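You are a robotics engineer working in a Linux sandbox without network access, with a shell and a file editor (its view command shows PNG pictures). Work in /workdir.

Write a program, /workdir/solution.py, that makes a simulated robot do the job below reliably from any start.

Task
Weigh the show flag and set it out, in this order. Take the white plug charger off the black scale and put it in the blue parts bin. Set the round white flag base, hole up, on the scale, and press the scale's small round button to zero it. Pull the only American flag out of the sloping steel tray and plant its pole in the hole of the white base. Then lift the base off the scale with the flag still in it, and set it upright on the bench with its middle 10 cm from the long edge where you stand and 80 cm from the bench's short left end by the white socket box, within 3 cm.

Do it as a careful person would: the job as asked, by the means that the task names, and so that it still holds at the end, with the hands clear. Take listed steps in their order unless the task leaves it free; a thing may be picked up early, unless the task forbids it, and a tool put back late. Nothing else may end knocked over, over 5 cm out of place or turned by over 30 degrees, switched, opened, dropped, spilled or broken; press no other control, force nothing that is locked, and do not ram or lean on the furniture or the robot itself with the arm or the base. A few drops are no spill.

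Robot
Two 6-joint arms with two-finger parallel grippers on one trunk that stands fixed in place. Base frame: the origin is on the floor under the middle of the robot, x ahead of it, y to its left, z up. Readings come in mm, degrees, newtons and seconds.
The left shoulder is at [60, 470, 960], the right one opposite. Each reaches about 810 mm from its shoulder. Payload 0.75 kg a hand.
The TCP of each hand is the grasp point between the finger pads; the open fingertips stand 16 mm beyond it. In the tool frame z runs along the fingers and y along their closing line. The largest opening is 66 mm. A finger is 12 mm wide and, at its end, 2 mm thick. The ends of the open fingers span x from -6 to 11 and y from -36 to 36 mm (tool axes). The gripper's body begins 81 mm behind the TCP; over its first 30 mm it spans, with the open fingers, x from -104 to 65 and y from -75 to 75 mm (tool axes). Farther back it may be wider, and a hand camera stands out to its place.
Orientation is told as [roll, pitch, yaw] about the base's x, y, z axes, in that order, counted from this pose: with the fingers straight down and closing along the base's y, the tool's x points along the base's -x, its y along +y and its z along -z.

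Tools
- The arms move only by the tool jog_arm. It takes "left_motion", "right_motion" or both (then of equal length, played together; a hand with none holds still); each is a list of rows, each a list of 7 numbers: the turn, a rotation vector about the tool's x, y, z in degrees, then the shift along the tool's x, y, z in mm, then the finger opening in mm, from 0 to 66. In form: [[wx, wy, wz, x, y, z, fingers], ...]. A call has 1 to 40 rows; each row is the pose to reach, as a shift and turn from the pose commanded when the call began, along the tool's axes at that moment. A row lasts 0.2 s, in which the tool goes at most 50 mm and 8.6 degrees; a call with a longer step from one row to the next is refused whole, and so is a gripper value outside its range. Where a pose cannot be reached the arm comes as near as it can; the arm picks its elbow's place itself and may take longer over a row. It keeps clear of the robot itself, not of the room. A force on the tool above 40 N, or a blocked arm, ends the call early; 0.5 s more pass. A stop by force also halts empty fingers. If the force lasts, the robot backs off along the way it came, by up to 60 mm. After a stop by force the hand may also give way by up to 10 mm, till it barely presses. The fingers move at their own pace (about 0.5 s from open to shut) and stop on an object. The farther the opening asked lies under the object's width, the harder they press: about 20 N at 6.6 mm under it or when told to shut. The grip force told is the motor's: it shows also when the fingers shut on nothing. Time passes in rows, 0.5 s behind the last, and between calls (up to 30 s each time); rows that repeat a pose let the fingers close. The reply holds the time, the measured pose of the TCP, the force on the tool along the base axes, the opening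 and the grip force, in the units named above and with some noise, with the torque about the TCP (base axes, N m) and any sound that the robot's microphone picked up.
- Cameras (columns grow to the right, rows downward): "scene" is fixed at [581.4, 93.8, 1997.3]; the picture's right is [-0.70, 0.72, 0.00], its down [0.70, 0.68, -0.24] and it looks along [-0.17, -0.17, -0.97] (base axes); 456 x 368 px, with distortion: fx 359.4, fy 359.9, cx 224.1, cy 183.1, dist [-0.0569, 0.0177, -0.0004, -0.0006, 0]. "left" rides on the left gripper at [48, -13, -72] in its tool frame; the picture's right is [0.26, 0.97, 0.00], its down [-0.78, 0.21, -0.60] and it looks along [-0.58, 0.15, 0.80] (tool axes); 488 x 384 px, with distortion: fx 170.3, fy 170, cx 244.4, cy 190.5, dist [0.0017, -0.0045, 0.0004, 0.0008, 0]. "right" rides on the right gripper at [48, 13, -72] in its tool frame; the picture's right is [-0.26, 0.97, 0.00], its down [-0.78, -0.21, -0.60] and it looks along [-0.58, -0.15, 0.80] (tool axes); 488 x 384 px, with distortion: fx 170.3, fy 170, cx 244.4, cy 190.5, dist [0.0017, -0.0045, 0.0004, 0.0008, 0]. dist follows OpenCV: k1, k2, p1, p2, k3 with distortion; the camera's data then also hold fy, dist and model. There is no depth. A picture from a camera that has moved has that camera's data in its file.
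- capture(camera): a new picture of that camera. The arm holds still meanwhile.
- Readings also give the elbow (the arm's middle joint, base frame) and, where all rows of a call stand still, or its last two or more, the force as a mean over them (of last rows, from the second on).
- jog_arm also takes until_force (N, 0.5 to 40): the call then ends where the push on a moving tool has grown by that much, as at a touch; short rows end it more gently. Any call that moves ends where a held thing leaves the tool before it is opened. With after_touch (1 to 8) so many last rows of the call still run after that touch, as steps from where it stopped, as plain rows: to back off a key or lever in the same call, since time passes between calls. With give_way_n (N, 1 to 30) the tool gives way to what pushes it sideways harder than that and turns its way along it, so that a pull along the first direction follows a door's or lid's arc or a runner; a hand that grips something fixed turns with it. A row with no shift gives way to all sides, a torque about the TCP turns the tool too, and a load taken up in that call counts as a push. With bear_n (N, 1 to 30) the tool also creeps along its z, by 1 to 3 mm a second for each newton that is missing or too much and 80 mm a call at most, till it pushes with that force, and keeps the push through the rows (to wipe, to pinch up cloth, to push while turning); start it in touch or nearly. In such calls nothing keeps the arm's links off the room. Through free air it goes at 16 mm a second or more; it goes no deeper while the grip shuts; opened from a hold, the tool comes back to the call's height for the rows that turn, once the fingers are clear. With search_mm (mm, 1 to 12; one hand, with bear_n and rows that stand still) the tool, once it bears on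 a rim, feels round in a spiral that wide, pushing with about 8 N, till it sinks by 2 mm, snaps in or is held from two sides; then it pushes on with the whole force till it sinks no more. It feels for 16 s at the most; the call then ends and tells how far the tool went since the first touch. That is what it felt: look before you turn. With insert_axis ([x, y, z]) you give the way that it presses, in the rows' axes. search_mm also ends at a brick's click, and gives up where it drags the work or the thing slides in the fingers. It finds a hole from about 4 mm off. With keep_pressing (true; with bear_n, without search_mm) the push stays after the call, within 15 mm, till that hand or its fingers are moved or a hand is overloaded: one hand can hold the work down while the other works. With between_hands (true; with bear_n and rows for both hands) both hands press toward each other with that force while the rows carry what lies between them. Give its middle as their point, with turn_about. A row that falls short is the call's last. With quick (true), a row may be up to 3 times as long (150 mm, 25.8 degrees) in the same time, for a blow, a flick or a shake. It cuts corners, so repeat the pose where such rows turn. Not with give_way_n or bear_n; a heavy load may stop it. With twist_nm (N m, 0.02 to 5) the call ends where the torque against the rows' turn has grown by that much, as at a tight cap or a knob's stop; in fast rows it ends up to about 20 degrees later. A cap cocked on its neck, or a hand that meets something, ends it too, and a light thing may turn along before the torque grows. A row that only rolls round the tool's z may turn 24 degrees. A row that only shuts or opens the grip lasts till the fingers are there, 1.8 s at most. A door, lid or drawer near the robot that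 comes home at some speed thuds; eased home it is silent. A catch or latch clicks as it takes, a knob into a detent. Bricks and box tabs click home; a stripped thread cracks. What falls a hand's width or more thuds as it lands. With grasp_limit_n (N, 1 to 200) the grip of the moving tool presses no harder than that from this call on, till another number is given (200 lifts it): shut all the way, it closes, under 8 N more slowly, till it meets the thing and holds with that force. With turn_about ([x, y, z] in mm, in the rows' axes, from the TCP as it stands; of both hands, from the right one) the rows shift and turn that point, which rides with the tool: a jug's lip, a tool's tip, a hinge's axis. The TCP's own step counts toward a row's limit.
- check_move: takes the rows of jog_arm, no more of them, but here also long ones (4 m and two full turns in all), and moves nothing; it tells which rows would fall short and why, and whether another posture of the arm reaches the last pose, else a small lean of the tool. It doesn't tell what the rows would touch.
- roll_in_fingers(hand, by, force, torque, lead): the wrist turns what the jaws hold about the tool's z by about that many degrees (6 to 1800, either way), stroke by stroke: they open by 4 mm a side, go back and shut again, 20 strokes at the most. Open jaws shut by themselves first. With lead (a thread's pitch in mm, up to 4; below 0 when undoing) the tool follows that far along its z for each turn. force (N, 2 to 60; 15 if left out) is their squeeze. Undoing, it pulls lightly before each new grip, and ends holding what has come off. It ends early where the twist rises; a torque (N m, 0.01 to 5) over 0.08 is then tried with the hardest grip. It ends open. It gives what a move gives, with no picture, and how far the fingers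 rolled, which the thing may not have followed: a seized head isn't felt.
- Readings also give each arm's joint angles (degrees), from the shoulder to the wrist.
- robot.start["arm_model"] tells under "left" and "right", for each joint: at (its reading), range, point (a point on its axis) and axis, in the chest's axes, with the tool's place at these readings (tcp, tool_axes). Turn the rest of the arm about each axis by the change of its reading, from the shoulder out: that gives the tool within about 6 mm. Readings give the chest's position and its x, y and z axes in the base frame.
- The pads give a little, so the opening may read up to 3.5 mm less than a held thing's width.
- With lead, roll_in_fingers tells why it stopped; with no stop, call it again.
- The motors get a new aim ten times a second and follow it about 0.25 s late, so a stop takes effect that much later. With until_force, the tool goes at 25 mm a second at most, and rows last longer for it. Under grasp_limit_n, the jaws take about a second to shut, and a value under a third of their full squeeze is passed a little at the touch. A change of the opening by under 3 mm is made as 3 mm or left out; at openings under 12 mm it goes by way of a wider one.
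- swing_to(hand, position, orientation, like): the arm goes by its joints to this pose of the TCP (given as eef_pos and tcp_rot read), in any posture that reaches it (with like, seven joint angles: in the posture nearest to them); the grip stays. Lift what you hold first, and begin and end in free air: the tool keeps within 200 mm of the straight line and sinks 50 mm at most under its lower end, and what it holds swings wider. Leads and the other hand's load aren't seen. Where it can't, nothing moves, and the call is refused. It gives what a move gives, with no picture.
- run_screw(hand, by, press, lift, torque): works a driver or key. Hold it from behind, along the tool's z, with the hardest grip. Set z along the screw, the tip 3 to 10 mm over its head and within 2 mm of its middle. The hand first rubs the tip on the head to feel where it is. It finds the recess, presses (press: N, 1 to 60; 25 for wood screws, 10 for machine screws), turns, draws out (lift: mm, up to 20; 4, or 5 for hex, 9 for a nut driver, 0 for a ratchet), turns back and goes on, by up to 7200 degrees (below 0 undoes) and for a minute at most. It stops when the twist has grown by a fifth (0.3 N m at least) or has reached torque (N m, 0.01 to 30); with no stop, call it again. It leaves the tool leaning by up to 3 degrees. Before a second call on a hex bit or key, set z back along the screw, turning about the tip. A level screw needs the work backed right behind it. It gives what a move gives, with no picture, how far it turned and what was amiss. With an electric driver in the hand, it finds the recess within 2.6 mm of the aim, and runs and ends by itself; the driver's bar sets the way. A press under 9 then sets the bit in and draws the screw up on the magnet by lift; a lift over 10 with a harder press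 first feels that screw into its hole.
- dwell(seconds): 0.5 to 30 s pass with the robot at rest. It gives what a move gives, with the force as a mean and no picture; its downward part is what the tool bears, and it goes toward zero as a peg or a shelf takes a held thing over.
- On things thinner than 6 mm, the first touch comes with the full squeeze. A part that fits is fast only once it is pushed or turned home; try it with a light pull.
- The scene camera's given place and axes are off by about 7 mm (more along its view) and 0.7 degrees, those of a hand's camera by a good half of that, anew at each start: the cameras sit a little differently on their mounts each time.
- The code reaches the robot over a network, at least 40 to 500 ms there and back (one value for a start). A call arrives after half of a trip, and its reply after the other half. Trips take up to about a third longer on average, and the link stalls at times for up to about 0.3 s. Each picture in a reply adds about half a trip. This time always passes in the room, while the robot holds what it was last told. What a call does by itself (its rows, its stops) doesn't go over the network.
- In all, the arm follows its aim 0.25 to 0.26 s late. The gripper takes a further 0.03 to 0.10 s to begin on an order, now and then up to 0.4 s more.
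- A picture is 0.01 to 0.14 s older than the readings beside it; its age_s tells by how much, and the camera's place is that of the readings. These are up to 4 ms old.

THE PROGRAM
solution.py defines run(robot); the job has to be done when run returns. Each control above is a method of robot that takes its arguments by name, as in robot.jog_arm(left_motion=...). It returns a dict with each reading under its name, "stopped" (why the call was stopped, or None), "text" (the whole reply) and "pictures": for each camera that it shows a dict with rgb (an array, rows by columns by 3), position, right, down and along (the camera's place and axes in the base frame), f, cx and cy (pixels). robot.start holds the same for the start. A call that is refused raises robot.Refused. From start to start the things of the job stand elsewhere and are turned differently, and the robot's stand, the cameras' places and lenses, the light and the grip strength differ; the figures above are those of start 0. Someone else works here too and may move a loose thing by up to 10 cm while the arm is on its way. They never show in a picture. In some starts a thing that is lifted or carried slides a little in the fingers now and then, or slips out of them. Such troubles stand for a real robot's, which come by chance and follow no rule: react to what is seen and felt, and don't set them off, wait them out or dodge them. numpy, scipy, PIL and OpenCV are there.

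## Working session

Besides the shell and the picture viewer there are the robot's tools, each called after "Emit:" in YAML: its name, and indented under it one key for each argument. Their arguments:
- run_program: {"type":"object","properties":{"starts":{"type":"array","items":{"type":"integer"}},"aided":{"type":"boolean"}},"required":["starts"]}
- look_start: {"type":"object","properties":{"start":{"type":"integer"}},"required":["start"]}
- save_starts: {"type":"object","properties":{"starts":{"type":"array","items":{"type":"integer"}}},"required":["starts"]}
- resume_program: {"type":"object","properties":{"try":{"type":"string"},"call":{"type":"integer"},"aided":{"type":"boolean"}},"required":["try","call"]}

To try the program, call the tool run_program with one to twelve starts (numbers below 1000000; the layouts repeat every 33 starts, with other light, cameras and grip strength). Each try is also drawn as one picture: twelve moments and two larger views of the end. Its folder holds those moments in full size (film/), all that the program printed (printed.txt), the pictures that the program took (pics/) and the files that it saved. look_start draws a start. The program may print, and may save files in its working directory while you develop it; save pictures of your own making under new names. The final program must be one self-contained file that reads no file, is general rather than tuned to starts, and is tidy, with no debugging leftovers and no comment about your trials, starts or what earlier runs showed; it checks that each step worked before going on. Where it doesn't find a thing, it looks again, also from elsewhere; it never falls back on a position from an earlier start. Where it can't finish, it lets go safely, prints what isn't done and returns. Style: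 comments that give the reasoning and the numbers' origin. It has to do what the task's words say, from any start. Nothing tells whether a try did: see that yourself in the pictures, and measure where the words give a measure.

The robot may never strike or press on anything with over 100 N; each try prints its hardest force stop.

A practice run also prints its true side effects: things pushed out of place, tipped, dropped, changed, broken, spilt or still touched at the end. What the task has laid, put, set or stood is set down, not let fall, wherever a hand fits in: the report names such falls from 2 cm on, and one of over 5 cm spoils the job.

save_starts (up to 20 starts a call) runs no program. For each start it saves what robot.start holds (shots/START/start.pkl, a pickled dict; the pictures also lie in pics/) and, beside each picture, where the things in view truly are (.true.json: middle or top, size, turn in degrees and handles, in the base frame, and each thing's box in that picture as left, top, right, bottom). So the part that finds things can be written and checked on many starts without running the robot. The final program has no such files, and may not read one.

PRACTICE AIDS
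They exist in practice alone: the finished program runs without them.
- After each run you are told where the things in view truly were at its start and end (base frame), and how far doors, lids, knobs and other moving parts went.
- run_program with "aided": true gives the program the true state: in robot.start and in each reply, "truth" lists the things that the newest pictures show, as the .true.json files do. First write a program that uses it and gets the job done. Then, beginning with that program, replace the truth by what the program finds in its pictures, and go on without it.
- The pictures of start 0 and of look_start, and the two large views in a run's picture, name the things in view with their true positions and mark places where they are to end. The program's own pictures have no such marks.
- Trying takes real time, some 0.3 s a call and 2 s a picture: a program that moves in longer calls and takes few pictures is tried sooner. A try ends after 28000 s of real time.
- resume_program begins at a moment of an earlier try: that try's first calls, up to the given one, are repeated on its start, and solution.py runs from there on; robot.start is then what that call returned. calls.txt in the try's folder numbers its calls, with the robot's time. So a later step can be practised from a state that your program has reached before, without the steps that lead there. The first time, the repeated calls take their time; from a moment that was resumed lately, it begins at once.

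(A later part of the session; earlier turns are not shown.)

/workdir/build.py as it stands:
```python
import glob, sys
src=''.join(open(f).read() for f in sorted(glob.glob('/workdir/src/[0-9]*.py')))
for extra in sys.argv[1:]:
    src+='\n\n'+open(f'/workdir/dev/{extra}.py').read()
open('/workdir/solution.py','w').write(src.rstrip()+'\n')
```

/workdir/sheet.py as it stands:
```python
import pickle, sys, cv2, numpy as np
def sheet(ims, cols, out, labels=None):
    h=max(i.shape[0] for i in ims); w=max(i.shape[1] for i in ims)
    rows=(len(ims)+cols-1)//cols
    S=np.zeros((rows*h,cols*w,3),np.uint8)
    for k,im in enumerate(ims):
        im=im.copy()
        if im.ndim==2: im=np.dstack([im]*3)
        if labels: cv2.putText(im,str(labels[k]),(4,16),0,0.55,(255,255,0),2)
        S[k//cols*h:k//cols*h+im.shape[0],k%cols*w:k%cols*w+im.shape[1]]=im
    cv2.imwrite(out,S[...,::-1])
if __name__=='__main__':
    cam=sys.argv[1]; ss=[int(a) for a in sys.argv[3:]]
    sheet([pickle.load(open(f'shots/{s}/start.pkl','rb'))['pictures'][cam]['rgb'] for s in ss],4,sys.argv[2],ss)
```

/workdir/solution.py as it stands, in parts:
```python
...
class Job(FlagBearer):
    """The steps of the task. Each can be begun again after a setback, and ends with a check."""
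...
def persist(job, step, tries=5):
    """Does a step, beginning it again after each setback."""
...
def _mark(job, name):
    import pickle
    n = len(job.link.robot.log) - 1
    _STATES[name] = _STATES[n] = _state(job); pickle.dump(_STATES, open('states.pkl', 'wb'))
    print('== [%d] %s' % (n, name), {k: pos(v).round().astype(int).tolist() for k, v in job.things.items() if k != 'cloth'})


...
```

```bash
cd /workdir && cat src/85_flag.py src/90_job.py; for f in dev/*.py; do echo "#### $f"; cat $f; done
```

```text
# ---------------------------------------------------------------------------------------------
# Handling the flag
# ---------------------------------------------------------------------------------------------

FLAG = ("pole", "cloth")
POLE_OPENING = 30.0
# Grips are measured from the pole's foot. The low one just clears the tray. Two hands need 38 mm
# between them, and the lower one 42 for the hub.
LOW_GRIP, HIGH_GRIP, GRIP_SPACING = 55.0, 80.0, 38.0


def pole_grips(height):
    """Tool poses all round a pole. At this lean the hand clears the pole above, and its camera sees the foot."""
    return HEADINGS @ backed(raised(aim(0, 55), height), 5)


class FlagBearer(Mover):
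    """Takes the flag by its bare pole, passes it from hand to hand and puts it into the base."""

    @property
    def flag(self):
        side = self.holder("pole")
        return self.arms[side].pose @ self.held[side]["pole"] if side else self.things["pole"]

    def note_flag(self, flag, side=None):
        """Notes the flag's pose: in that hand, or else standing free."""
        self.held = {hand: {} if "pole" in held else held for hand, held in self.held.items()}
        self.things = {name: pose for name, pose in self.things.items() if name not in FLAG}
        self.things.update(dict.fromkeys(FLAG, flag))
        if side:
            self.attach(side, FLAG)

    def grip_height(self, side):
        return pos(inverse(self.held[side]["pole"]))[2] - 5 * np.cos(np.radians(55))

    def planting_strain(self, side, tools):
        """The strain of planting and drawing back, for tool poses with the pole's foot at the base's underside."""
        space = self.space(side, ("base", *FLAG), POLE_OPENING, True)
        tools = raised(tools, HUB_HEIGHT - HOLE_DEPTH)
        return np.maximum(space.line_strain(tools, 60 * UP), space.approach_strain(tools, HOVER))

    def grip_pole(self, side, tool, sideways, span, search):
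        """Closes a hand on the pole, aiming by its own view and by one from the side."""
        arm, grip = self.arms[side], inverse(self.flag) @ tool
        arm.fingers(POLE_OPENING)
        self.travel(side, backed(tool, HOVER))
        flag, count = fit_pole([sideways, self.view(side)], self.flag, span, search, 3)
        if count < 2:
            raise Setback("the flag's pole is not to be seen")
        arm.settle(backed(flag @ grip, 25), 1.5)
        arm.settle(flag @ grip, 1.5)
        arm.fingers(0)
        if not 0.3 * POLE_WIDTH < arm.width < 2 * POLE_WIDTH:
            raise Setback(f"the fingers shut to {arm.width:.0f} mm, not on the pole")
        return flag

    def pull_flag(self):
        """Draws the flag out along its socket, with the right hand as only that one reaches the tray."""
        arm = self.arms["right"]
        direct = np.isfinite(self.planting_strain("right", self.things["base"] @ pole_grips(LOW_GRIP))).any()
        tools = self.flag @ pole_grips(LOW_GRIP if direct else HIGH_GRIP)
        tool = tools[np.argmin(self.space("right", ("pole",), POLE_OPENING, True).approach_strain(tools, HOVER))]
        self.park("left")
        sideways = self.look_at(["right"], pos(self.flag @ shift(70 * UP)), 70, (45, 60, 75), 20, [pos(backed(tool, 99))])
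        socket = self.grip_pole("right", tool, sideways, (SOCKET_DEPTH + 6, CLOTH_START - 15), 15)
        self.note_flag(socket, "right")
        arm.glide(shift((SOCKET_DEPTH + 35) * socket[:3, 2]) @ arm.pose)
        print('foot', foot_height(self.view("right"), self.flag))

    def hand_over(self, giver):
        """Passes the flag to the other hand, upright above the middle of the bench."""
        taker, height = OTHER[giver], self.grip_height(giver)
        grips = pole_grips(height - GRIP_SPACING if height > HIGH_GRIP - 8 else height + GRIP_SPACING)
        x, y = combos([420, 480, 540], [-100, 0, 100])
        flags = (shift(np.c_[x, y, 0 * x + BENCH_TOP + 100])[:, None] @ HEADINGS[::3]).reshape(-1, 4, 4)
        holds = flags @ inverse(self.held[giver]["pole"])
        giving = self.space(giver, (), POLE_OPENING, True).approach_strain(holds, HOVER)
        space, options = self.space(taker, (), POLE_OPENING, True), []
        for k in np.flatnonzero(giving < 1):
            space.balls = arm_balls(giver, joints_for(giver, holds[k]), POLE_WIDTH, self.load(giver, ("cloth",)))
            options.append((giving[k] + space.approach_strain(flags[k] @ grips[::2], HOVER).min(), k))
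        cost, best = min(options, default=(np.inf, 0))
        if not np.isfinite(cost):
            raise Setback("the hands find no place to meet")
        self.park(taker)
        self.carry(giver, holds[best])
        tools = self.flag @ grips
        tool = tools[np.argmin(self.space(taker, gap=POLE_OPENING).approach_strain(tools, HOVER))]
        self.arms[giver].rest()
        self.note_flag(self.grip_pole(taker, tool, self.view(giver), (4, height - 15), 8), taker)
        self.arms[giver].fingers(POLE_OPENING)
        self.arms[giver].glide(backed(self.arms[giver].pose, HOVER))
        self.park(giver)

    def foot_at(self, side, height):
        """The tool pose that holds the pole upright with its foot at a height above the hole's mouth."""
        upright = swivel(np.degrees(np.cross(self.flag[:3, 2], UP)))
        return (shift(pos(self.things["base"]) + (HUB_HEIGHT + height) * UP) @ upright
                @ shift(-pos(self.flag)) @ self.arms[side].pose)

    def foot_offset(self):
        """How far the pole's foot is beside the hole's mouth, and how far above it."""
        offset = pos(self.flag) - pos(self.things["base"])
        return np.linalg.norm(offset[:2]), offset[2] - HUB_HEIGHT

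    def sight_in(self, side):
        """Refits the pole and the hole in the same two views, so that the cameras' errors cancel."""
        views, base = [self.view(camera) for camera in SIDES], self.things["base"]
        holes = [sight_hole(view, base) for view in views]
        flag, count = fit_pole(views, self.flag, (4, self.grip_height(side) - 15), 8, 3)
        if count < 2 or any(hole is None for hole in holes):
            return False
        # Each view tells only where the hole lies across its line of sight.
        across = np.array([unit(np.cross(UP, pos(base) - view.eye)) for view in views])
        self.things["base"] = shift(np.linalg.solve([*across, UP], [*(across * holes).sum(1), base[2, 3]]))
        heights = [height for view in views if np.isfinite(height := foot_height(view, flag))]
        print('   sight', pos(self.things["base"]) - pos(base), pos(flag) - pos(self.flag), np.array(heights), self.flag[:2, 2] * 57.3)
        self.note_flag(flag @ shift(max(heights, default=0) * UP), side)
        return True

    def try_hole(self, side):
        """Aims the foot and lowers it a little; tells whether it went in rather than stood on the rim."""
        arm = self.arms[side]
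        for height in (8, 4, 3, 6, 3):
            arm.glide(self.foot_at(side, height), learn=True)
            print('   aim', height, np.array(self.foot_offset()))
            if height == 3 and self.foot_offset()[0] < 0.7:
                break
        arm.glide(self.foot_at(side, -7))
        print('   down', np.array(self.foot_offset()))
        return self.foot_offset()[1] < -3.5

    def insert_pole(self, side):
        """Plants the held flag while the other hand watches from the side.

        The hole leaves about 1 mm of play and each move scatters by as much, so it takes a few tries.
        """
        arm = self.arms[side]
        tools = self.things["base"] @ HEADINGS @ inverse(self.held[side]["pole"])
        costs = self.planting_strain(side, tools) + np.linalg.norm(turn_of(inverse(arm.pose) @ tools), axis=1) / 300
        self.park(OTHER[side])
        self.carry(side, raised(tools[np.argmin(costs)], HUB_HEIGHT + 35))
        arm.glide(self.foot_at(side, 18))
        arm.rest()
        eye = self.view(side).eye
        stands = self.viewpoints(OTHER[side], pos(self.things["base"]) + 45 * UP, 70, (40, 52, 64), 20, [eye, eye])
        for stand, _ in itertools.islice(stands, 0, 40, 8):
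            self.travel(OTHER[side], stand, 25)
            for _ in range(4):
                arm.glide(self.foot_at(side, 15))
                if not self.sight_in(side):
                    break
                if self.try_hole(side):
                    arm.glide(self.foot_at(side, -HOLE_DEPTH - 1))
                    print('   deep', np.array(self.foot_offset()))
                    if self.foot_offset()[1] < 7 - HOLE_DEPTH:
                        return
            arm.glide(self.foot_at(side, 18))
            arm.rest()
            self.park(OTHER[side])
            self.look_for("base")
            if self.foot_offset()[0] > 10:
                raise Setback("the base has been moved")
        raise Setback("the pole does not go into the hole")

    def flag_stands(self, views):
        """Whether the views show the pole standing in the base; notes its pose if so."""
        upright = raised(shift(pos(self.things["base"])), HUB_HEIGHT - HOLE_DEPTH) @ turn("z", bearing(self.flag[:3, 0]))
        flag, count = fit_pole(views, upright, (HOLE_DEPTH + 4, 100), 6, 3)
        print('   stands', count, pos(flag) - pos(upright), flag[:2, 2] * 57.3)
        self.note_flag(upright)
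        return count == len(views)


# ---------------------------------------------------------------------------------------------
# The job
# ---------------------------------------------------------------------------------------------

class Job(FlagBearer):
    """The steps of the task. Each can be begun again after a setback, and ends with a check."""

    def __init__(self, robot):
        super().__init__(robot)
        self.views = []
        self.rng = np.random.default_rng(0)

    def survey(self):
        """Finds the bench and the things on it, and calibrates the arms on the way."""
        if self.bench is None:
            self.bench = find_bench([self.view("scene")], 25)
        if self.bench is None:
            self.bench = find_bench([self.view(camera) for camera in ("scene", *SIDES)], 40)
        if self.bench is None:
            raise Setback("the bench is not to be seen")
        self.things = {}
        for side in ("right", "left"):
            self.park(OTHER[side])
            for pose in self.survey_poses(side, 10, self.rng):
                self.travel(side, pose, 50)
                self.views.append(self.view(side))
        # The goal is measured from the bench's left end, which shows well only from high above.
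        corner = [self.look_at(["left"], pos(self.bench @ shift([x, 0, 0])), 330, (0, 10, 20, 30), 400) for x in (60, 330)]
        self.park("left")
        self.views.append(self.view("scene"))
        if self.link.calibration.solve(self.views, self.bench) > 1.5:
            raise Setback("the pictures do not agree with each other")
        self.link.calibration.place(corner)
        bench = trim_bench(self.views + corner, self.bench)
        if bench is None:
            raise Setback("the bench's edges are not to be seen")
        self.bench = bench
        middle = pos(self.bench @ shift([220, -640, 0]))
        for name in APPEARANCES:
            if not self.search(name, self.views[-21:], middle, [220, 360]):
                self.things = {}
                raise Setback(f"the {name} is not to be seen")
        self.note_flag(self.bench @ TRAY @ shift(-SOCKET_DEPTH * UP) @ turn("z", -151))

    def bin_places(self):
        x, yaw, tip = combos([-22, -10, 0, 10, 22], np.arange(0, 360, 15), [-20, 0, 20])
        poses = self.things["bin"] @ shift(np.c_[x, 0 * x, 20 + 0.4 * abs(tip)]) @ turn("z", yaw) @ turn("y", tip)
        return Destination(poses, abs(tip) / 20, 65)

    def charger_to_bin(self):
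        side = self.bring(charger_handling(), self.bin_places(), "bin")
        self.look_at([side], pos(self.things["bin"]), 130, (0, 15))
        del self.things["charger"]

    def pan_places(self):
        x, y = combos([-22, 0], [-22, 0, 22])
        spots = self.things["scale"] @ shift(PAN + np.c_[x, y, 0 * x])
        planting = [self.planting_strain(side, spots[:, None] @ pole_grips(LOW_GRIP)).min(1) + extra
                    for side, extra in (("right", 0), ("left", 4))]     # the left hand needs a handover
        costs = np.minimum(np.min(planting, 0), 20) + np.hypot(x, y) / 60
        return Destination((spots[:, None] @ HEADINGS).reshape(-1, 4, 4), np.repeat(costs, len(HEADINGS)), 30)

    def base_to_scale(self):
        side = self.bring(base_handling(False), self.pan_places(), "scale")
        if not self.refit("base", [self.view(side)]):
            self.look_for("base")


    def read_display(self, side):
        """The width of the writing on the scale's display, from other directions where glare hides it."""
        views = [self.view(side)]
        for _ in range(5):
            self.refit("scale", views[-1:])
            if np.isfinite(width := ink_width(views[-1], self.things["scale"])):
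                return width
            views.append(self.look_at([side], pos(self.things["scale"] @ shift(DISPLAY)), 80, size=30, unlike=[v.eye for v in views]))
        raise Setback("the scale's display cannot be read")

    def zero_scale(self):
        """Presses the button with shut fingers, as upright as the reach allows, and harder till it works."""
        azimuth, tilt, roll = combos(np.arange(0, 360, 15), [0, 15, 30, 45], [0, 90, 180, 270])
        tips = np.c_[1.5 + 5 * np.cos(np.radians(roll)) * (tilt > 0), 0 * tilt, 16 + 0 * tilt]      # the lowest corner
        tools = self.things["scale"] @ shift(BUTTON + 4 * UP) @ aim(azimuth, tilt, roll) @ shift(-tips)
        costs = np.array([self.space(side, gap=0, planning=True).line_strain(tools, 45 * UP) + tilt / 15 for side in SIDES])
        if not np.isfinite(costs).any():
            raise Setback("no hand can reach the scale's button")
        side, best = cheapest(costs)
        side, tool = SIDES[side], tools[best]
        arm = self.arms[side]
        self.park(OTHER[side])
        arm.fingers(0)
        for force in (8, 16, 28):
            self.travel(side, raised(tool, 45))
            tool = self.make_sure(side, "scale") @ tool
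            arm.settle(tool, 1.5)
            low = arm.press(force, 60)
            print('pressed', force, pos(low) - pos(tool), self.link.robot.log[-2][2][side + '_ft_force'])
            self.link.call("dwell", seconds=2)      # the display is slow
            width = self.read_display(side)
            print('width', width)
            if width < 35:
                return
        raise Setback("the scale does not go to zero")

    def plant_flag(self):
        if not self.holder("pole"):
            self.pull_flag()
        side = self.holder("pole")
        if not np.isfinite(self.planting_strain(side, self.things["base"] @ HEADINGS @ inverse(self.held[side]["pole"]))).any():
            self.hand_over(side)
            side = OTHER[side]
        self.insert_pole(side)
< truncated lines 287-341 >
...,(23,80,0,[440,-310,1100])]:
            r=d.go(h,tool(az,t,ro),p)
            print(p,d.last[h+'_eef_pos'],d.q(h),d.last[h+'_ft_force'])
            d.cap(h)
        d.cap('scene')
        d.go('left',tool(-80,70,0),[330,0,1120]); d.cap('left')
    finally:
        d.save()
#### dev/e2.py
def run(robot):
    d=Dev(robot)
    rng=np.random.default_rng(1)
    try:
        for h,box,azs in (('right',([380,-170,960],[500,0,1100]),(15,75)),('left',([380,-60,900],[540,280,1080]),(-70,0))):
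            q_home=d.q(h)
            n=0
            while n<32:
                p=rng.uniform(*box); az=rng.uniform(*azs); t=rng.uniform(-25,35); ro=rng.uniform(-40,40)
                if n>=22: t=rng.uniform(10,55); ro=rng.uniform(130,170)
                q=ik(h,tool(az,t,ro),p,d.q(h))
                if q is None or q[4]<15 or abs(q[3])>80: continue
                w=p-tool(az,t,ro)[:,2]*200
                if h=='right' and w[2]<1110: continue
                if n==22: d.go(h,tool(azs[0]/2+azs[1]/2,0,0),[380,(box[0][1]+box[1][1])/2,1100])
                d.goq(h,q); d.cap(h); n+=1
            d.go(h,tool(azs[0]/2+azs[1]/2,0,0),[380,(box[0][1]+box[1][1])/2,1100])
            for g in (66,50,30,15,0):
                d.grip(h,g); d.cap(h)
            d.grip(h,66)
            d.cap('scene')
            d.goq(h,q_home)
        d.cap('scene')
    finally:
        d.save()
#### dev/e3.py
def run(robot):
    d=Dev(robot)
    try:
        # side views of right gripper by the left camera
        d.go('right',tool(20,0,0),[300,-300,1200])
        d.go('right',tool(65,60,0),[330,-60,1000]); 
        d.go('left',tool(-60,0,0),[280,250,1150])
        d.go('left',tool(-60,20,0),[330,150,1050]); d.cap('left'); d.cap('scene')
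        d.go('right',tool(40,60,0),[400,-130,1020]); 
        d.go('left',tool(-65,45,0),[300,10,1090]); d.cap('left'); d.cap('scene')
        d.grip('right',5); d.cap('left')
        d.go('left',tool(-75,45,0),[250,-30,1130]); d.cap('left')
        d.go('left',tool(-60,20,0),[330,150,1050]); d.grip('right',66)
        d.go('right',tool(45,60,0),[480,-50,900]); d.cap('left'); d.cap('scene')
        d.go('left',tool(-75,45,0),[250,0,1080]); d.cap('left')
        d.go('left',tool(-60,20,0),[330,150,1050])
        d.go('right',tool(45,30,0),[400,-130,1100])
        d.go('right',tool(20,0,0),[300,-380,1200])
        # tray views
        for (az,t,ro,p) in [(0,0,0,[330,-470,1180]),(-20,10,0,[330,-620,1160]),(20,10,0,[380,-350,1180]),(0,55,0,[380,-450,1100]),(0,60,0,[400,-470,1060])]:
            d.go('right',tool(az,t,ro),p); d.cap('right')
        d.go('right',tool(0,30,0),[330,-470,1150])
        for (az,t,ro,p) in [(-60,40,0,[420,-130,1080]),(-60,50,0,[440,-130,960]),(-70,30,0,[300,-130,1100])]:
            d.go('left',tool(az,t,ro),p); d.cap('left')
        # small steps
        h='left'
        d.go(h,tool(-40,60,0),[508,66,950])
        d.go(h,tool(-40,60,0),[508,66,910])
        for k in range(3):
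            r=d.call('dwell',seconds=3); print('dwell',r[h+'_eef_pos'],r[h+'_tcp_rot'],r[h+'_ft_force'])
        for ax in np.eye(3):
            for sg,n in((1,8),(-1,16),(1,8)):
                for k in range(n):
                    R,p=d.pose(h); d.line(h,R,p+ax*sg*1.5)
                    print(ax*sg,d.last[h+'_eef_pos'],d.q(h),d.last[h+'_ft_force'])
    finally:
        d.save()
#### dev/e4.py
def run(robot):
    d=Dev(robot)
    rec=[]
    try:
        h='left'
        d.go(h,tool(-30,10,0),[400,250,1150])
        for (R,p) in ((tool(-10,60,0),np.array([508,66,950.])),(tool(-55,60,0),np.array([600,20,950.]))):
            qc=ik(h,R,p,d.q(h))
            r=d.call('swing_to',hand=h,position=list(p),orientation=list(Rot.from_matrix(R@DOWN).as_euler('xyz',degrees=True)),like=list(np.insert(qc*SG[h],2,0)))
            print(r['text']); print(qc)
            def step(q,n=1):
                nonlocal qc
                R0,p0=fk(h,qc); R1,p1=fk(h,q)
                row=[*map(float,Rot.from_matrix(R0.T@R1).as_rotvec(degrees=True)),*map(float,R0.T@(p1-p0)),66]
                r=d.call('jog_arm',left_motion=[row]*n); qc=q.copy()
                rec.append((qc.copy(),d.q(h),ik(h,*d.pose(h),d.q(h)),r['t'],r[h+'_ft_force'],r[h+'_wrist_torque']))
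            for st,n in ((.25,10),(-.25,20),(.25,14),(.05,16),(-.25,14),(-.05,16),(.25,4)):
                for k in range(n): step(qc+st*np.array([1,-1,1,1,1,1]))
            d.go(h,tool(-30,30,0),[450,100,1100])
    finally:
        d.save(); pickle.dump(rec,open('rec.pkl','wb'))
#### dev/lib0.py
import pickle
import numpy as np
import cv2
from scipy.spatial.transform import Rotation as Rot

DOWN = np.diag([-1.0, 1.0, -1.0])
SH = {'left': np.array([60.0, 470.0, 960.0]), 'right': np.array([60.0, -470.0, 960.0])}
SG = {'left': np.array([-1, 1, 1, -1, 1, -1.0]), 'right': np.ones(6)}
LO = np.array([-175, -104, 2, -175, -105, -175.0]); HI = np.array([175, 70, 178, 175, 126, 175.0])
def Rz(a):
    a=np.radians(a); c,s=np.cos(a),np.sin(a); return np.array([[c,-s,0],[s,c,0],[0,0,1]])
def Ry(a):
    a=np.radians(a); c,s=np.cos(a),np.sin(a); return np.array([[c,0,s],[0,1,0],[-s,0,c]])
def fk(h,q):
    R=Rz(q[0])@Ry(q[1]); e=SH[h]+R@[59.55,0,300]
    R=R@Ry(q[2]); w=e+R@[0,0,300]
    R=R@Rz(q[3])@Ry(q[4])@Rz(q[5])
    return R,w+R@[0,0,199.8]
def ik(h,R,p,near=None):
    w=p-R[:,2]*199.8-SH[h]; r=np.hypot(w[0],w[1]); d=np.linalg.norm(w); a=np.hypot(59.55,300); off=np.degrees(np.arctan2(59.55,300))
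    if d>a+300: return None
    q1=np.degrees(np.arctan2(w[1],w[0]))
    bend=np.degrees(np.arccos((d*d-a*a-9e4)/(2*a*300)))
    q2=np.degrees(np.arctan2(r,w[2])-np.arccos((d*d+a*a-9e4)/(2*a*d)))-off
    q3=bend+off
    M=(Rz(q1)@Ry(q2+q3)).T@R
    q5=np.degrees(np.arccos(np.clip(M[2,2],-1,1))); q4=np.degrees(np.arctan2(M[1,2],M[0,2])); q6=np.degrees(np.arctan2(M[2,1],-M[2,0]))
    wr=lambda x:(x+180)%360-180
    S=[np.array([q1,q2,q3,q4,q5,q6]),np.array([q1,q2,q3,wr(q4+180),-q5,wr(q6+180)])]
    S=[q for q in S if (q>=LO).all() and (q<=HI).all()]
    if not S: return None
    return min(S,key=lambda q:np.abs(q-(near if near is not None else 0))[[3,5]].sum())
def tool(az,tilt,roll=0):
    return Rz(az)@Ry(180-tilt)@Rz(roll)
class Dev:
    def __init__(s,robot):
        s.r=robot; s.last=robot.start; s.log=[('start',None,robot.start)]; s.gap={'left':66,'right':66}
    def call(s,name,**k):
        r=getattr(s.r,name)(**k); s.log.append((name,k,r))
        if 'left_eef_pos' in r: s.last=r
        if r.get('stopped'): print('STOP',name,r['stopped'])
        return r
    def pose(s,h):
        return Rot.from_euler('xyz',s.last[h+'_tcp_rot'],degrees=True).as_matrix()@DOWN,np.array(s.last[h+'_eef_pos'])
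    def q(s,h): return np.delete(s.last[h+'_joint angles'],2)*SG[h]
    def rows(s,h,poses,gap=None):
        R0,p0=s.pose(h)
        if gap is not None: s.gap[h]=gap
        return [[*map(float,Rot.from_matrix(R0.T@R).as_rotvec(degrees=True)),*map(float,R0.T@(p-p0)),s.gap[h]] for R,p in poses]
    def goq(s,h,q,**k):
        for it in range(4):
            q0=s.q(h); P=[fk(h,q0+(q-q0)*t) for t in np.linspace(0,1,41)]
            L=sum(max(np.linalg.norm(a[1]-b[1])/35,Rot.from_matrix(a[0].T@b[0]).magnitude()*57.3/7) for a,b in zip(P,P[1:]))
            n=max(1,int(np.ceil(L*1.15)))
            r=s.call('jog_arm',**{h+'_motion':s.rows(h,[fk(h,q0+(q-q0)*t) for t in np.linspace(0,1,n+1)[1:41]])},**k)
            if n<=40: return r
    def go(s,h,R,p,**k):
        q=ik(h,R,np.array(p,float),s.q(h))
        if q is None: print('unreachable',h,p); return None
        return s.goq(h,q,**k)
    def line(s,h,R,p,step=30,gap=None,**k):
        R0,p0=s.pose(h); v=Rot.from_matrix(R0.T@R).as_rotvec(); n=int(max(1,np.ceil(np.linalg.norm(p-p0)/step),np.ceil(np.linalg.norm(v)*57.3/7)))
        return s.call('jog_arm',**{h+'_motion':s.rows(h,[(R0@Rot.from_rotvec(v*t).as_matrix(),p0+(p-p0)*t) for t in np.linspace(0,1,n+1)[1:]],gap)},**k)
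    def grip(s,h,gap,**k):
        s.gap[h]=gap; return s.call('jog_arm',**{h+'_motion':[[0,0,0,0,0,0,gap]]},**k)
    def cap(s,c): return s.call('capture',camera=c)
    def save(s): pickle.dump(s.log,open('log.pkl','wb'))
#### dev/log.py
import pickle as _pk, traceback as _tb, time as _tm
class _Logger:
    def __init__(s, robot):
        s._r = robot; s.start = robot.start; s.Refused = robot.Refused; s.log = [('start', None, robot.start)]; s.marks=[]
    def __getattr__(s, name):
        def f(**k):
            r = getattr(s._r, name)(**k); s.log.append((name, k, r))
            if r.get('stopped'): print('   [%d] STOP' % (len(s.log)-1), r['stopped'][:110])
            for line in r.get('text', '').split('\n'):
                if line.split(':')[0].replace('left', '').replace('right', '') not in ('t', '_eef_pos', '_tcp_rot', '_ft_force', '_wrist_torque', '_finger_gap', '_gripper_force', '_joint angles', '_elbow', 'chest position', 'chest axes', " joints allow a turn about the tool's z of", '') and name != 'capture':
                    if not line.startswith(('stops so far', 'stopped in', 'left_mean', 'right_mean', 'left_mean force')): print('   [%d] %s' % (len(s.log)-1, line[:200]))
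            return r
        return f
_run = run
def run(robot):
    np.set_printoptions(precision=2, suppress=True, linewidth=200)
    p = _Logger(robot); t0=_tm.process_time()
    try: _run(p)
    except Exception: _tb.print_exc(file=__import__('sys').stdout)
    finally:
        print('calls', len(p.log)-1, 'pics', sum(n=='capture' for n,_,_ in p.log), 'cpu %.0f' % (_tm.process_time()-t0))
        _pk.dump(p.log, open('log.pkl', 'wb'))
#### dev/state.py
def _state(job):
    return dict(err=job.link.calibration.errors.copy(), bench=job.bench, things=dict(job.things), held={s: dict(h) for s, h in job.held.items()},
                arms={s: (a.gap, a.command, a.command_known, a.lag_trim.copy()) for s, a in job.arms.items()},
                extra={k: v for k, v in vars(job).items() if isinstance(v, (int, float, bool, str, set, tuple))})
def _restore(job, run, key):
    import pickle
    st = pickle.load(open(f'/workdir/runs/{run}/states.pkl', 'rb'))[key]
    job.link.calibration.errors = st['err']; job.bench = st['bench']; job.things = st['things']; job.held = st['held']; vars(job).update(st['extra'])
    for s, a in job.arms.items(): a.gap, a.command, a.command_known, a.lag_trim = st['arms'][s]
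_STATES = {}
def _mark(job, name):
    import pickle
    n = len(job.link.robot.log) - 1
    _STATES[name] = _STATES[n] = _state(job); pickle.dump(_STATES, open('states.pkl', 'wb'))
    print('== [%d] %s' % (n, name), {k: pos(v).round().astype(int).tolist() for k, v in job.things.items() if k != 'cloth'})
#### dev/t1.py
def run(robot):
    c = Cell(robot)
    scene = View('scene', robot.start['pictures']['scene'], robot.start)
    c.bench = find_bench([scene], 25)
    print(pos(c.bench))
    rng = np.random.default_rng(0)
    c.park('left')
    for side in ('right', 'left'):
        views = []
        for k in range(2):
            for pose in c.survey_poses(side, 10, rng):
                c.travel(side, pose, 50)
                print(side, (c.arms[side].joints - joints_for(side, pose)).round(1), joints_for(side, pose).round())
                views.append(c.link.view(side))
        if side == 'left':
            for x in (300, 550):
                az,tilt,d = combos(np.arange(-90,91,15),[0,15,30,45],[250,320,400,480])
                P = pointing(apply(c.bench, [[x,0,0]])[0], az, tilt, d)
                s = c.space(side).strain(P, 55) + d/200
                c.travel(side, P[s.argmin()], 50); c.link.view(side)
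        c.park(side)
    c.link.view('scene')
#### dev/t2.py
def run(robot):
    c = Cell(robot)
    scene = View('scene', robot.start['pictures']['scene'], robot.start)
    c.bench = find_bench([scene], 25)
    a = c.arms['left']
    def F(): return np.linalg.norm(c.link.reply['left_ft_force']).round()
    def tr(name, f):
        try: f(); print(name, 'F', F(), a.joints[1:5].round(1))
        except Interrupted as e: print(name, 'STOPPED', F(), a.joints[1:5].round(1), str(e)[10:100])
    for q5, q4 in ((25, 0), (30, 60), (70, 0)):
        for q3 in (45, 36, 29, 23):
            q = np.array([-30, 66 - q3 / 2 - (8 if q5 > 50 else 0) - 6, q3, q4, q5, -q4]); T = tool_at('left', q)
            q = np.minimum(q, JOINT_HIGH-1); T = tool_at('left', q)
            rad = unit((pos(T) - SHOULDER['left']) * [1, 1, 0])
            print('---', q, pos(T))
            tr('travel', lambda: c.travel('left', shift(-40 * rad) @ T, 30))
            for sp in (SLOW, GENTLE):
                tr('out %d' % sp, lambda: a.glide(T, sp))
                tr('up', lambda: a.glide(shift(25 * UP - 4 * rad) @ T, sp))
                tr('down', lambda: a.glide(T, sp))
                tr('in', lambda: a.glide(shift(-40 * rad) @ T, sp))
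#### dev/t3.py
def run(robot):
    c = Cell(robot)
    scene = View('scene', robot.start['pictures']['scene'], robot.start)
    c.bench = find_bench([scene], 25)
    print(pos(c.bench))
    rng = np.random.default_rng(0)
    c.park('left')
    def tr(f):
        for k in range(3):
            try: return f()
            except Interrupted as e: print('INT', [a.joints.round() for a in c.arms.values()])
            except Stuck as e: print(e); return
    for side in ('right', 'left'):
        for pose in c.survey_poses(side, 10, rng):
            tr(lambda: c.travel(side, pose, 50)); c.link.view(side)
        if side == 'left':
            for x in (250, 550):
                tr(lambda: c.look_at('left', apply(c.bench, [[x, 0, 300]])[0], 100, tilts=(0, 15)))
        tr(lambda: c.park(side))
    c.link.view('scene')
    seen = []
    for k in range(3):
        v = tr(lambda: c.look_at('right', pos(c.bench @ TRAY @ shift([0, 0, 60])), 150, tilts=(45, 60, 75), unlike=seen))
        if v: seen.append(v)
#### dev/t4.py
def run(robot):
    job = Job(robot)
    for step in (job.survey, job.charger_to_bin, job.base_to_scale):
        persist(job, step); _mark(job, step.__name__)
#### dev/t5.py
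def run(robot):
    job = Job(robot); _restore(job, '012_start1', 'pull_flag')
    for step in (job.plant_flag, job.set_out):
        persist(job, step, 1); _mark(job, step.__name__)
#### dev/t6.py
def run(robot):
    job = Job(robot); _restore(job, '013_start1', 'hover'); self = job
    side = 'right'; arm = self.arms[side]
    arm.glide(raised(arm.pose, 30)); arm.command_known = False; arm.lag_trim *= 0; arm.sync()
    def go(rows, **o): self.link.call('jog_arm', right_motion=[[0, 0, 0, 0, y, 0, 0] for y in rows], **o)
    for k in range(10): go([0.2 * (-1) ** k])
    for k in range(10): go([0.2 * (-1) ** k] * 5)
    for k in range(10): go([0.2 * (-1) ** k, 0, 0])
    for k in range(10): go([0.001 * (-1) ** k])
    for k in range(10): go([0.2 * (-1) ** k], until_force=39)
    for k in range(10):
        P = arm.command @ shift([0, 0.2 * (-1) ** k, 0]); 
        self.link.call('swing_to', hand=side, position=pos(P).tolist(), orientation=Rotation.from_matrix((P @ aim(0, 0))[:3, :3]).as_euler('xyz', degrees=True).tolist())
```

```bash
cd /workdir && sed -n 95,160p src/90_job.py; cat ed.py vw.py S.py
```

```text
            arm.settle(tool, 1.5)
            low = arm.press(force, 60)
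            print('pressed', force, pos(low) - pos(tool), self.link.robot.log[-2][2][side + '_ft_force'])
            self.link.call("dwell", seconds=2)      # the display is slow
            width = self.read_display(side)
            print('width', width)
            if width < 35:
                return
        raise Setback("the scale does not go to zero")

    def plant_flag(self):
        if not self.holder("pole"):
            self.pull_flag()
        side = self.holder("pole")
        if not np.isfinite(self.planting_strain(side, self.things["base"] @ HEADINGS @ inverse(self.held[side]["pole"]))).any():
            self.hand_over(side)
            side = OTHER[side]
        self.insert_pole(side)
        arm = self.arms[side]
        arm.fingers(POLE_OPENING)
        self.detach(side)
        arm.glide(backed(arm.pose, HOVER))
        self.link.call("dwell", seconds=4)      # the scale weighs the flag with no hand on it
        views = [self.view(camera) for camera in SIDES]
        if not (self.refit("base", views) and self.flag_stands(views)):
            raise Setback("the flag does not stand in the base")
        self.things["base"] = raised(self.flag, HOLE_DEPTH - HUB_HEIGHT)

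    def goal_places(self):
        """The goal and spots round it, for when something is in the way; with any heading that leaves the cloth free."""
        x, y = combos([-12, 0, 12], [-12, 0, 12])
        poses = (self.bench @ shift(GOAL + np.c_[x, y, 0 * x]))[:, None] @ HEADINGS
        balls = moved_balls(poses, np.vstack([THING_BALLS["base"] + [0, 0, 30, 0], THING_BALLS["cloth"]]))
        room = self.space("left", ("base", *FLAG), planning=True).gaps(balls.reshape(-1, 4))[1:].min(0)
        costs = 3 * np.exp(-room.reshape(balls.shape[:-1]).min(-1) / 20) + np.hypot(x, y)[:, None] / 6
        return Destination(poses.reshape(-1, 4, 4), costs.ravel(), 30)

    def set_out(self):
        side = self.bring(base_handling(True), self.goal_places())
        views = [self.view(side)]
        if not self.refit("base", views):
            self.look_for("base")
        print('goal miss', pos(self.things["base"]) - pos(self.bench @ shift(GOAL)))
        if not self.flag_stands(views):
            raise Setback("the flag does not stand in the base")
        for side in SIDES:
            self.park(side)


def persist(job, step, tries=5):
    """Does a step, beginning it again after each setback."""
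    for left in range(tries - 1, -1, -1):
        try:
            return step()
        except Setback as setback:
            if not left:
                raise
            print(f"Trying again: {setback}.")
            job.recover()
class F:
    def __init__(s,p): s.p='/workdir/src/'+p; s.s=open(s.p).read()
    def __enter__(s): return s
    def __exit__(s,t,*a):
        if t is None: open(s.p,'w').write(s.s)
    def __call__(s,a,b):
        assert s.s.count(a)==1,(s.s.count(a),a)
        s.s=s.s.replace(a,b)
    def between(s,a,b,new):
        i=s.s.index(a); j=s.s.index(b,i) if b else len(s.s); s.s=s.s[:i]+new+s.s[j:]
from S import *
import sys,glob
def runv(run):
    d=glob.glob(f'/workdir/runs/{run}*')[0]; L=pickle.load(open(d+'/log.pkl','rb')); st=pickle.load(open(d+'/states.pkl','rb')) if glob.glob(d+'/states.pkl') else {}
    V=dict(log_views(L)[3:]); c=Calibration()
    if st: c.errors=list(st.values())[-1]['err']
    c.place(list(V.values())); return L,V,st,c
if __name__=='__main__':
    L,V,st,c=runv(sys.argv[1]); a,b=int(sys.argv[2]),int(sys.argv[3]); ks=[k for k in V if a<=k<=b]
    sheet([V[k].rgb for k in ks],4,'v/a.png',['%d %s'%(k,V[k].camera) for k in ks])
"""dev: load the source parts into one namespace"""
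import glob
for _f in sorted(glob.glob('/workdir/src/[0-9]*.py')):
    exec(compile(open(_f).read(),_f,'exec'))
import common as C, pickle, time
from sheet import sheet
np.set_printoptions(precision=2,suppress=True,linewidth=200)
def true_things(T):
    """poses of the things from a truth dict name->entry"""
    o={}
    if 'demo bench' in T:
        b=T['demo bench']['top']; o['bench']=shift([b[0]-375,b[1]+685,790.])
    if 'kitchen scale pan' in T:
        t=T['kitchen scale pan']; o['scale']=shift([*t['top'][:2],790])@turn('z',t['yaw']+90)@shift([-18,0,0])
    if 'plug charger' in T:
        t=T['plug charger']; o['charger']=shift(np.array(t['centre'])-[0,0,12])@turn('z',t['yaw'])@shift([-8.5,0,0])
    if 'flag desk stand' in T:
        t=T['flag desk stand']; o['base']=shift(np.array(t['centre'])-[0,0,16])
    if 'parts bin' in T:
        t=T['parts bin']; o['bin']=shift([*t['centre'][:2],790])@turn('z',t['yaw']+90)
    return o
def layout(s):
    o=true_things(C.truth(s)); o['flag']=o['bench']@TRAY@shift([0,0,-SOCKET_DEPTH])@turn('z',-155); return o
def log_views(L):
    """(index, View) of all pictures in a log"""
    last=L[0][2]; V=[(0,View(c,p,last)) for c,p in last['pictures'].items()]
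    for i,(nm,k,r) in enumerate(L[1:],1):
        if nm=='capture': V.append((i,View(k['camera'],r['pictures'][k['camera']],last)))
        elif 'left_eef_pos' in r: last=r
    return V
def tdict(r):
    T={}
    for t in r.get('truth',[]):
        if t['name']=='flag cloth' and t['centre'][2]<1000: continue
        T.setdefault(t['name'],t)
    return T
def show(views,grid,out,cols=4,k=1):
    ims=[]
    for v in views:
        c=v.look_up(grid); im=np.nan_to_num(np.exp(c)-8).clip(0,255); im=(255*(im/255)**.7).astype(np.uint8)[::-1,::-1]
        ims.append(np.ascontiguousarray(cv2.resize(im,None,fx=k,fy=k,interpolation=cv2.INTER_CUBIC)))
    sheet(ims,cols,out)
```

```bash
cd /workdir && cat > dev/t4.py <<'E'
def run(robot):
    job = Job(robot)
    for step in (job.survey, job.charger_to_bin, job.base_to_scale, job.zero_scale, job.plant_flag, job.set_out):
        persist(job, step); _mark(job, step.__name__)
E
sed -i "s/if not line.startswith(('stops so far', 'stopped in', 'left_mean', 'right_mean', 'left_mean force'))/if not (line.startswith(('stops so far', 'stopped in')) or 'mean' in line[:30])/" dev/log.py
python build.py state t4 log && python -c "import ast;ast.parse(open('solution.py').read())"
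```

```text
(no output)
```

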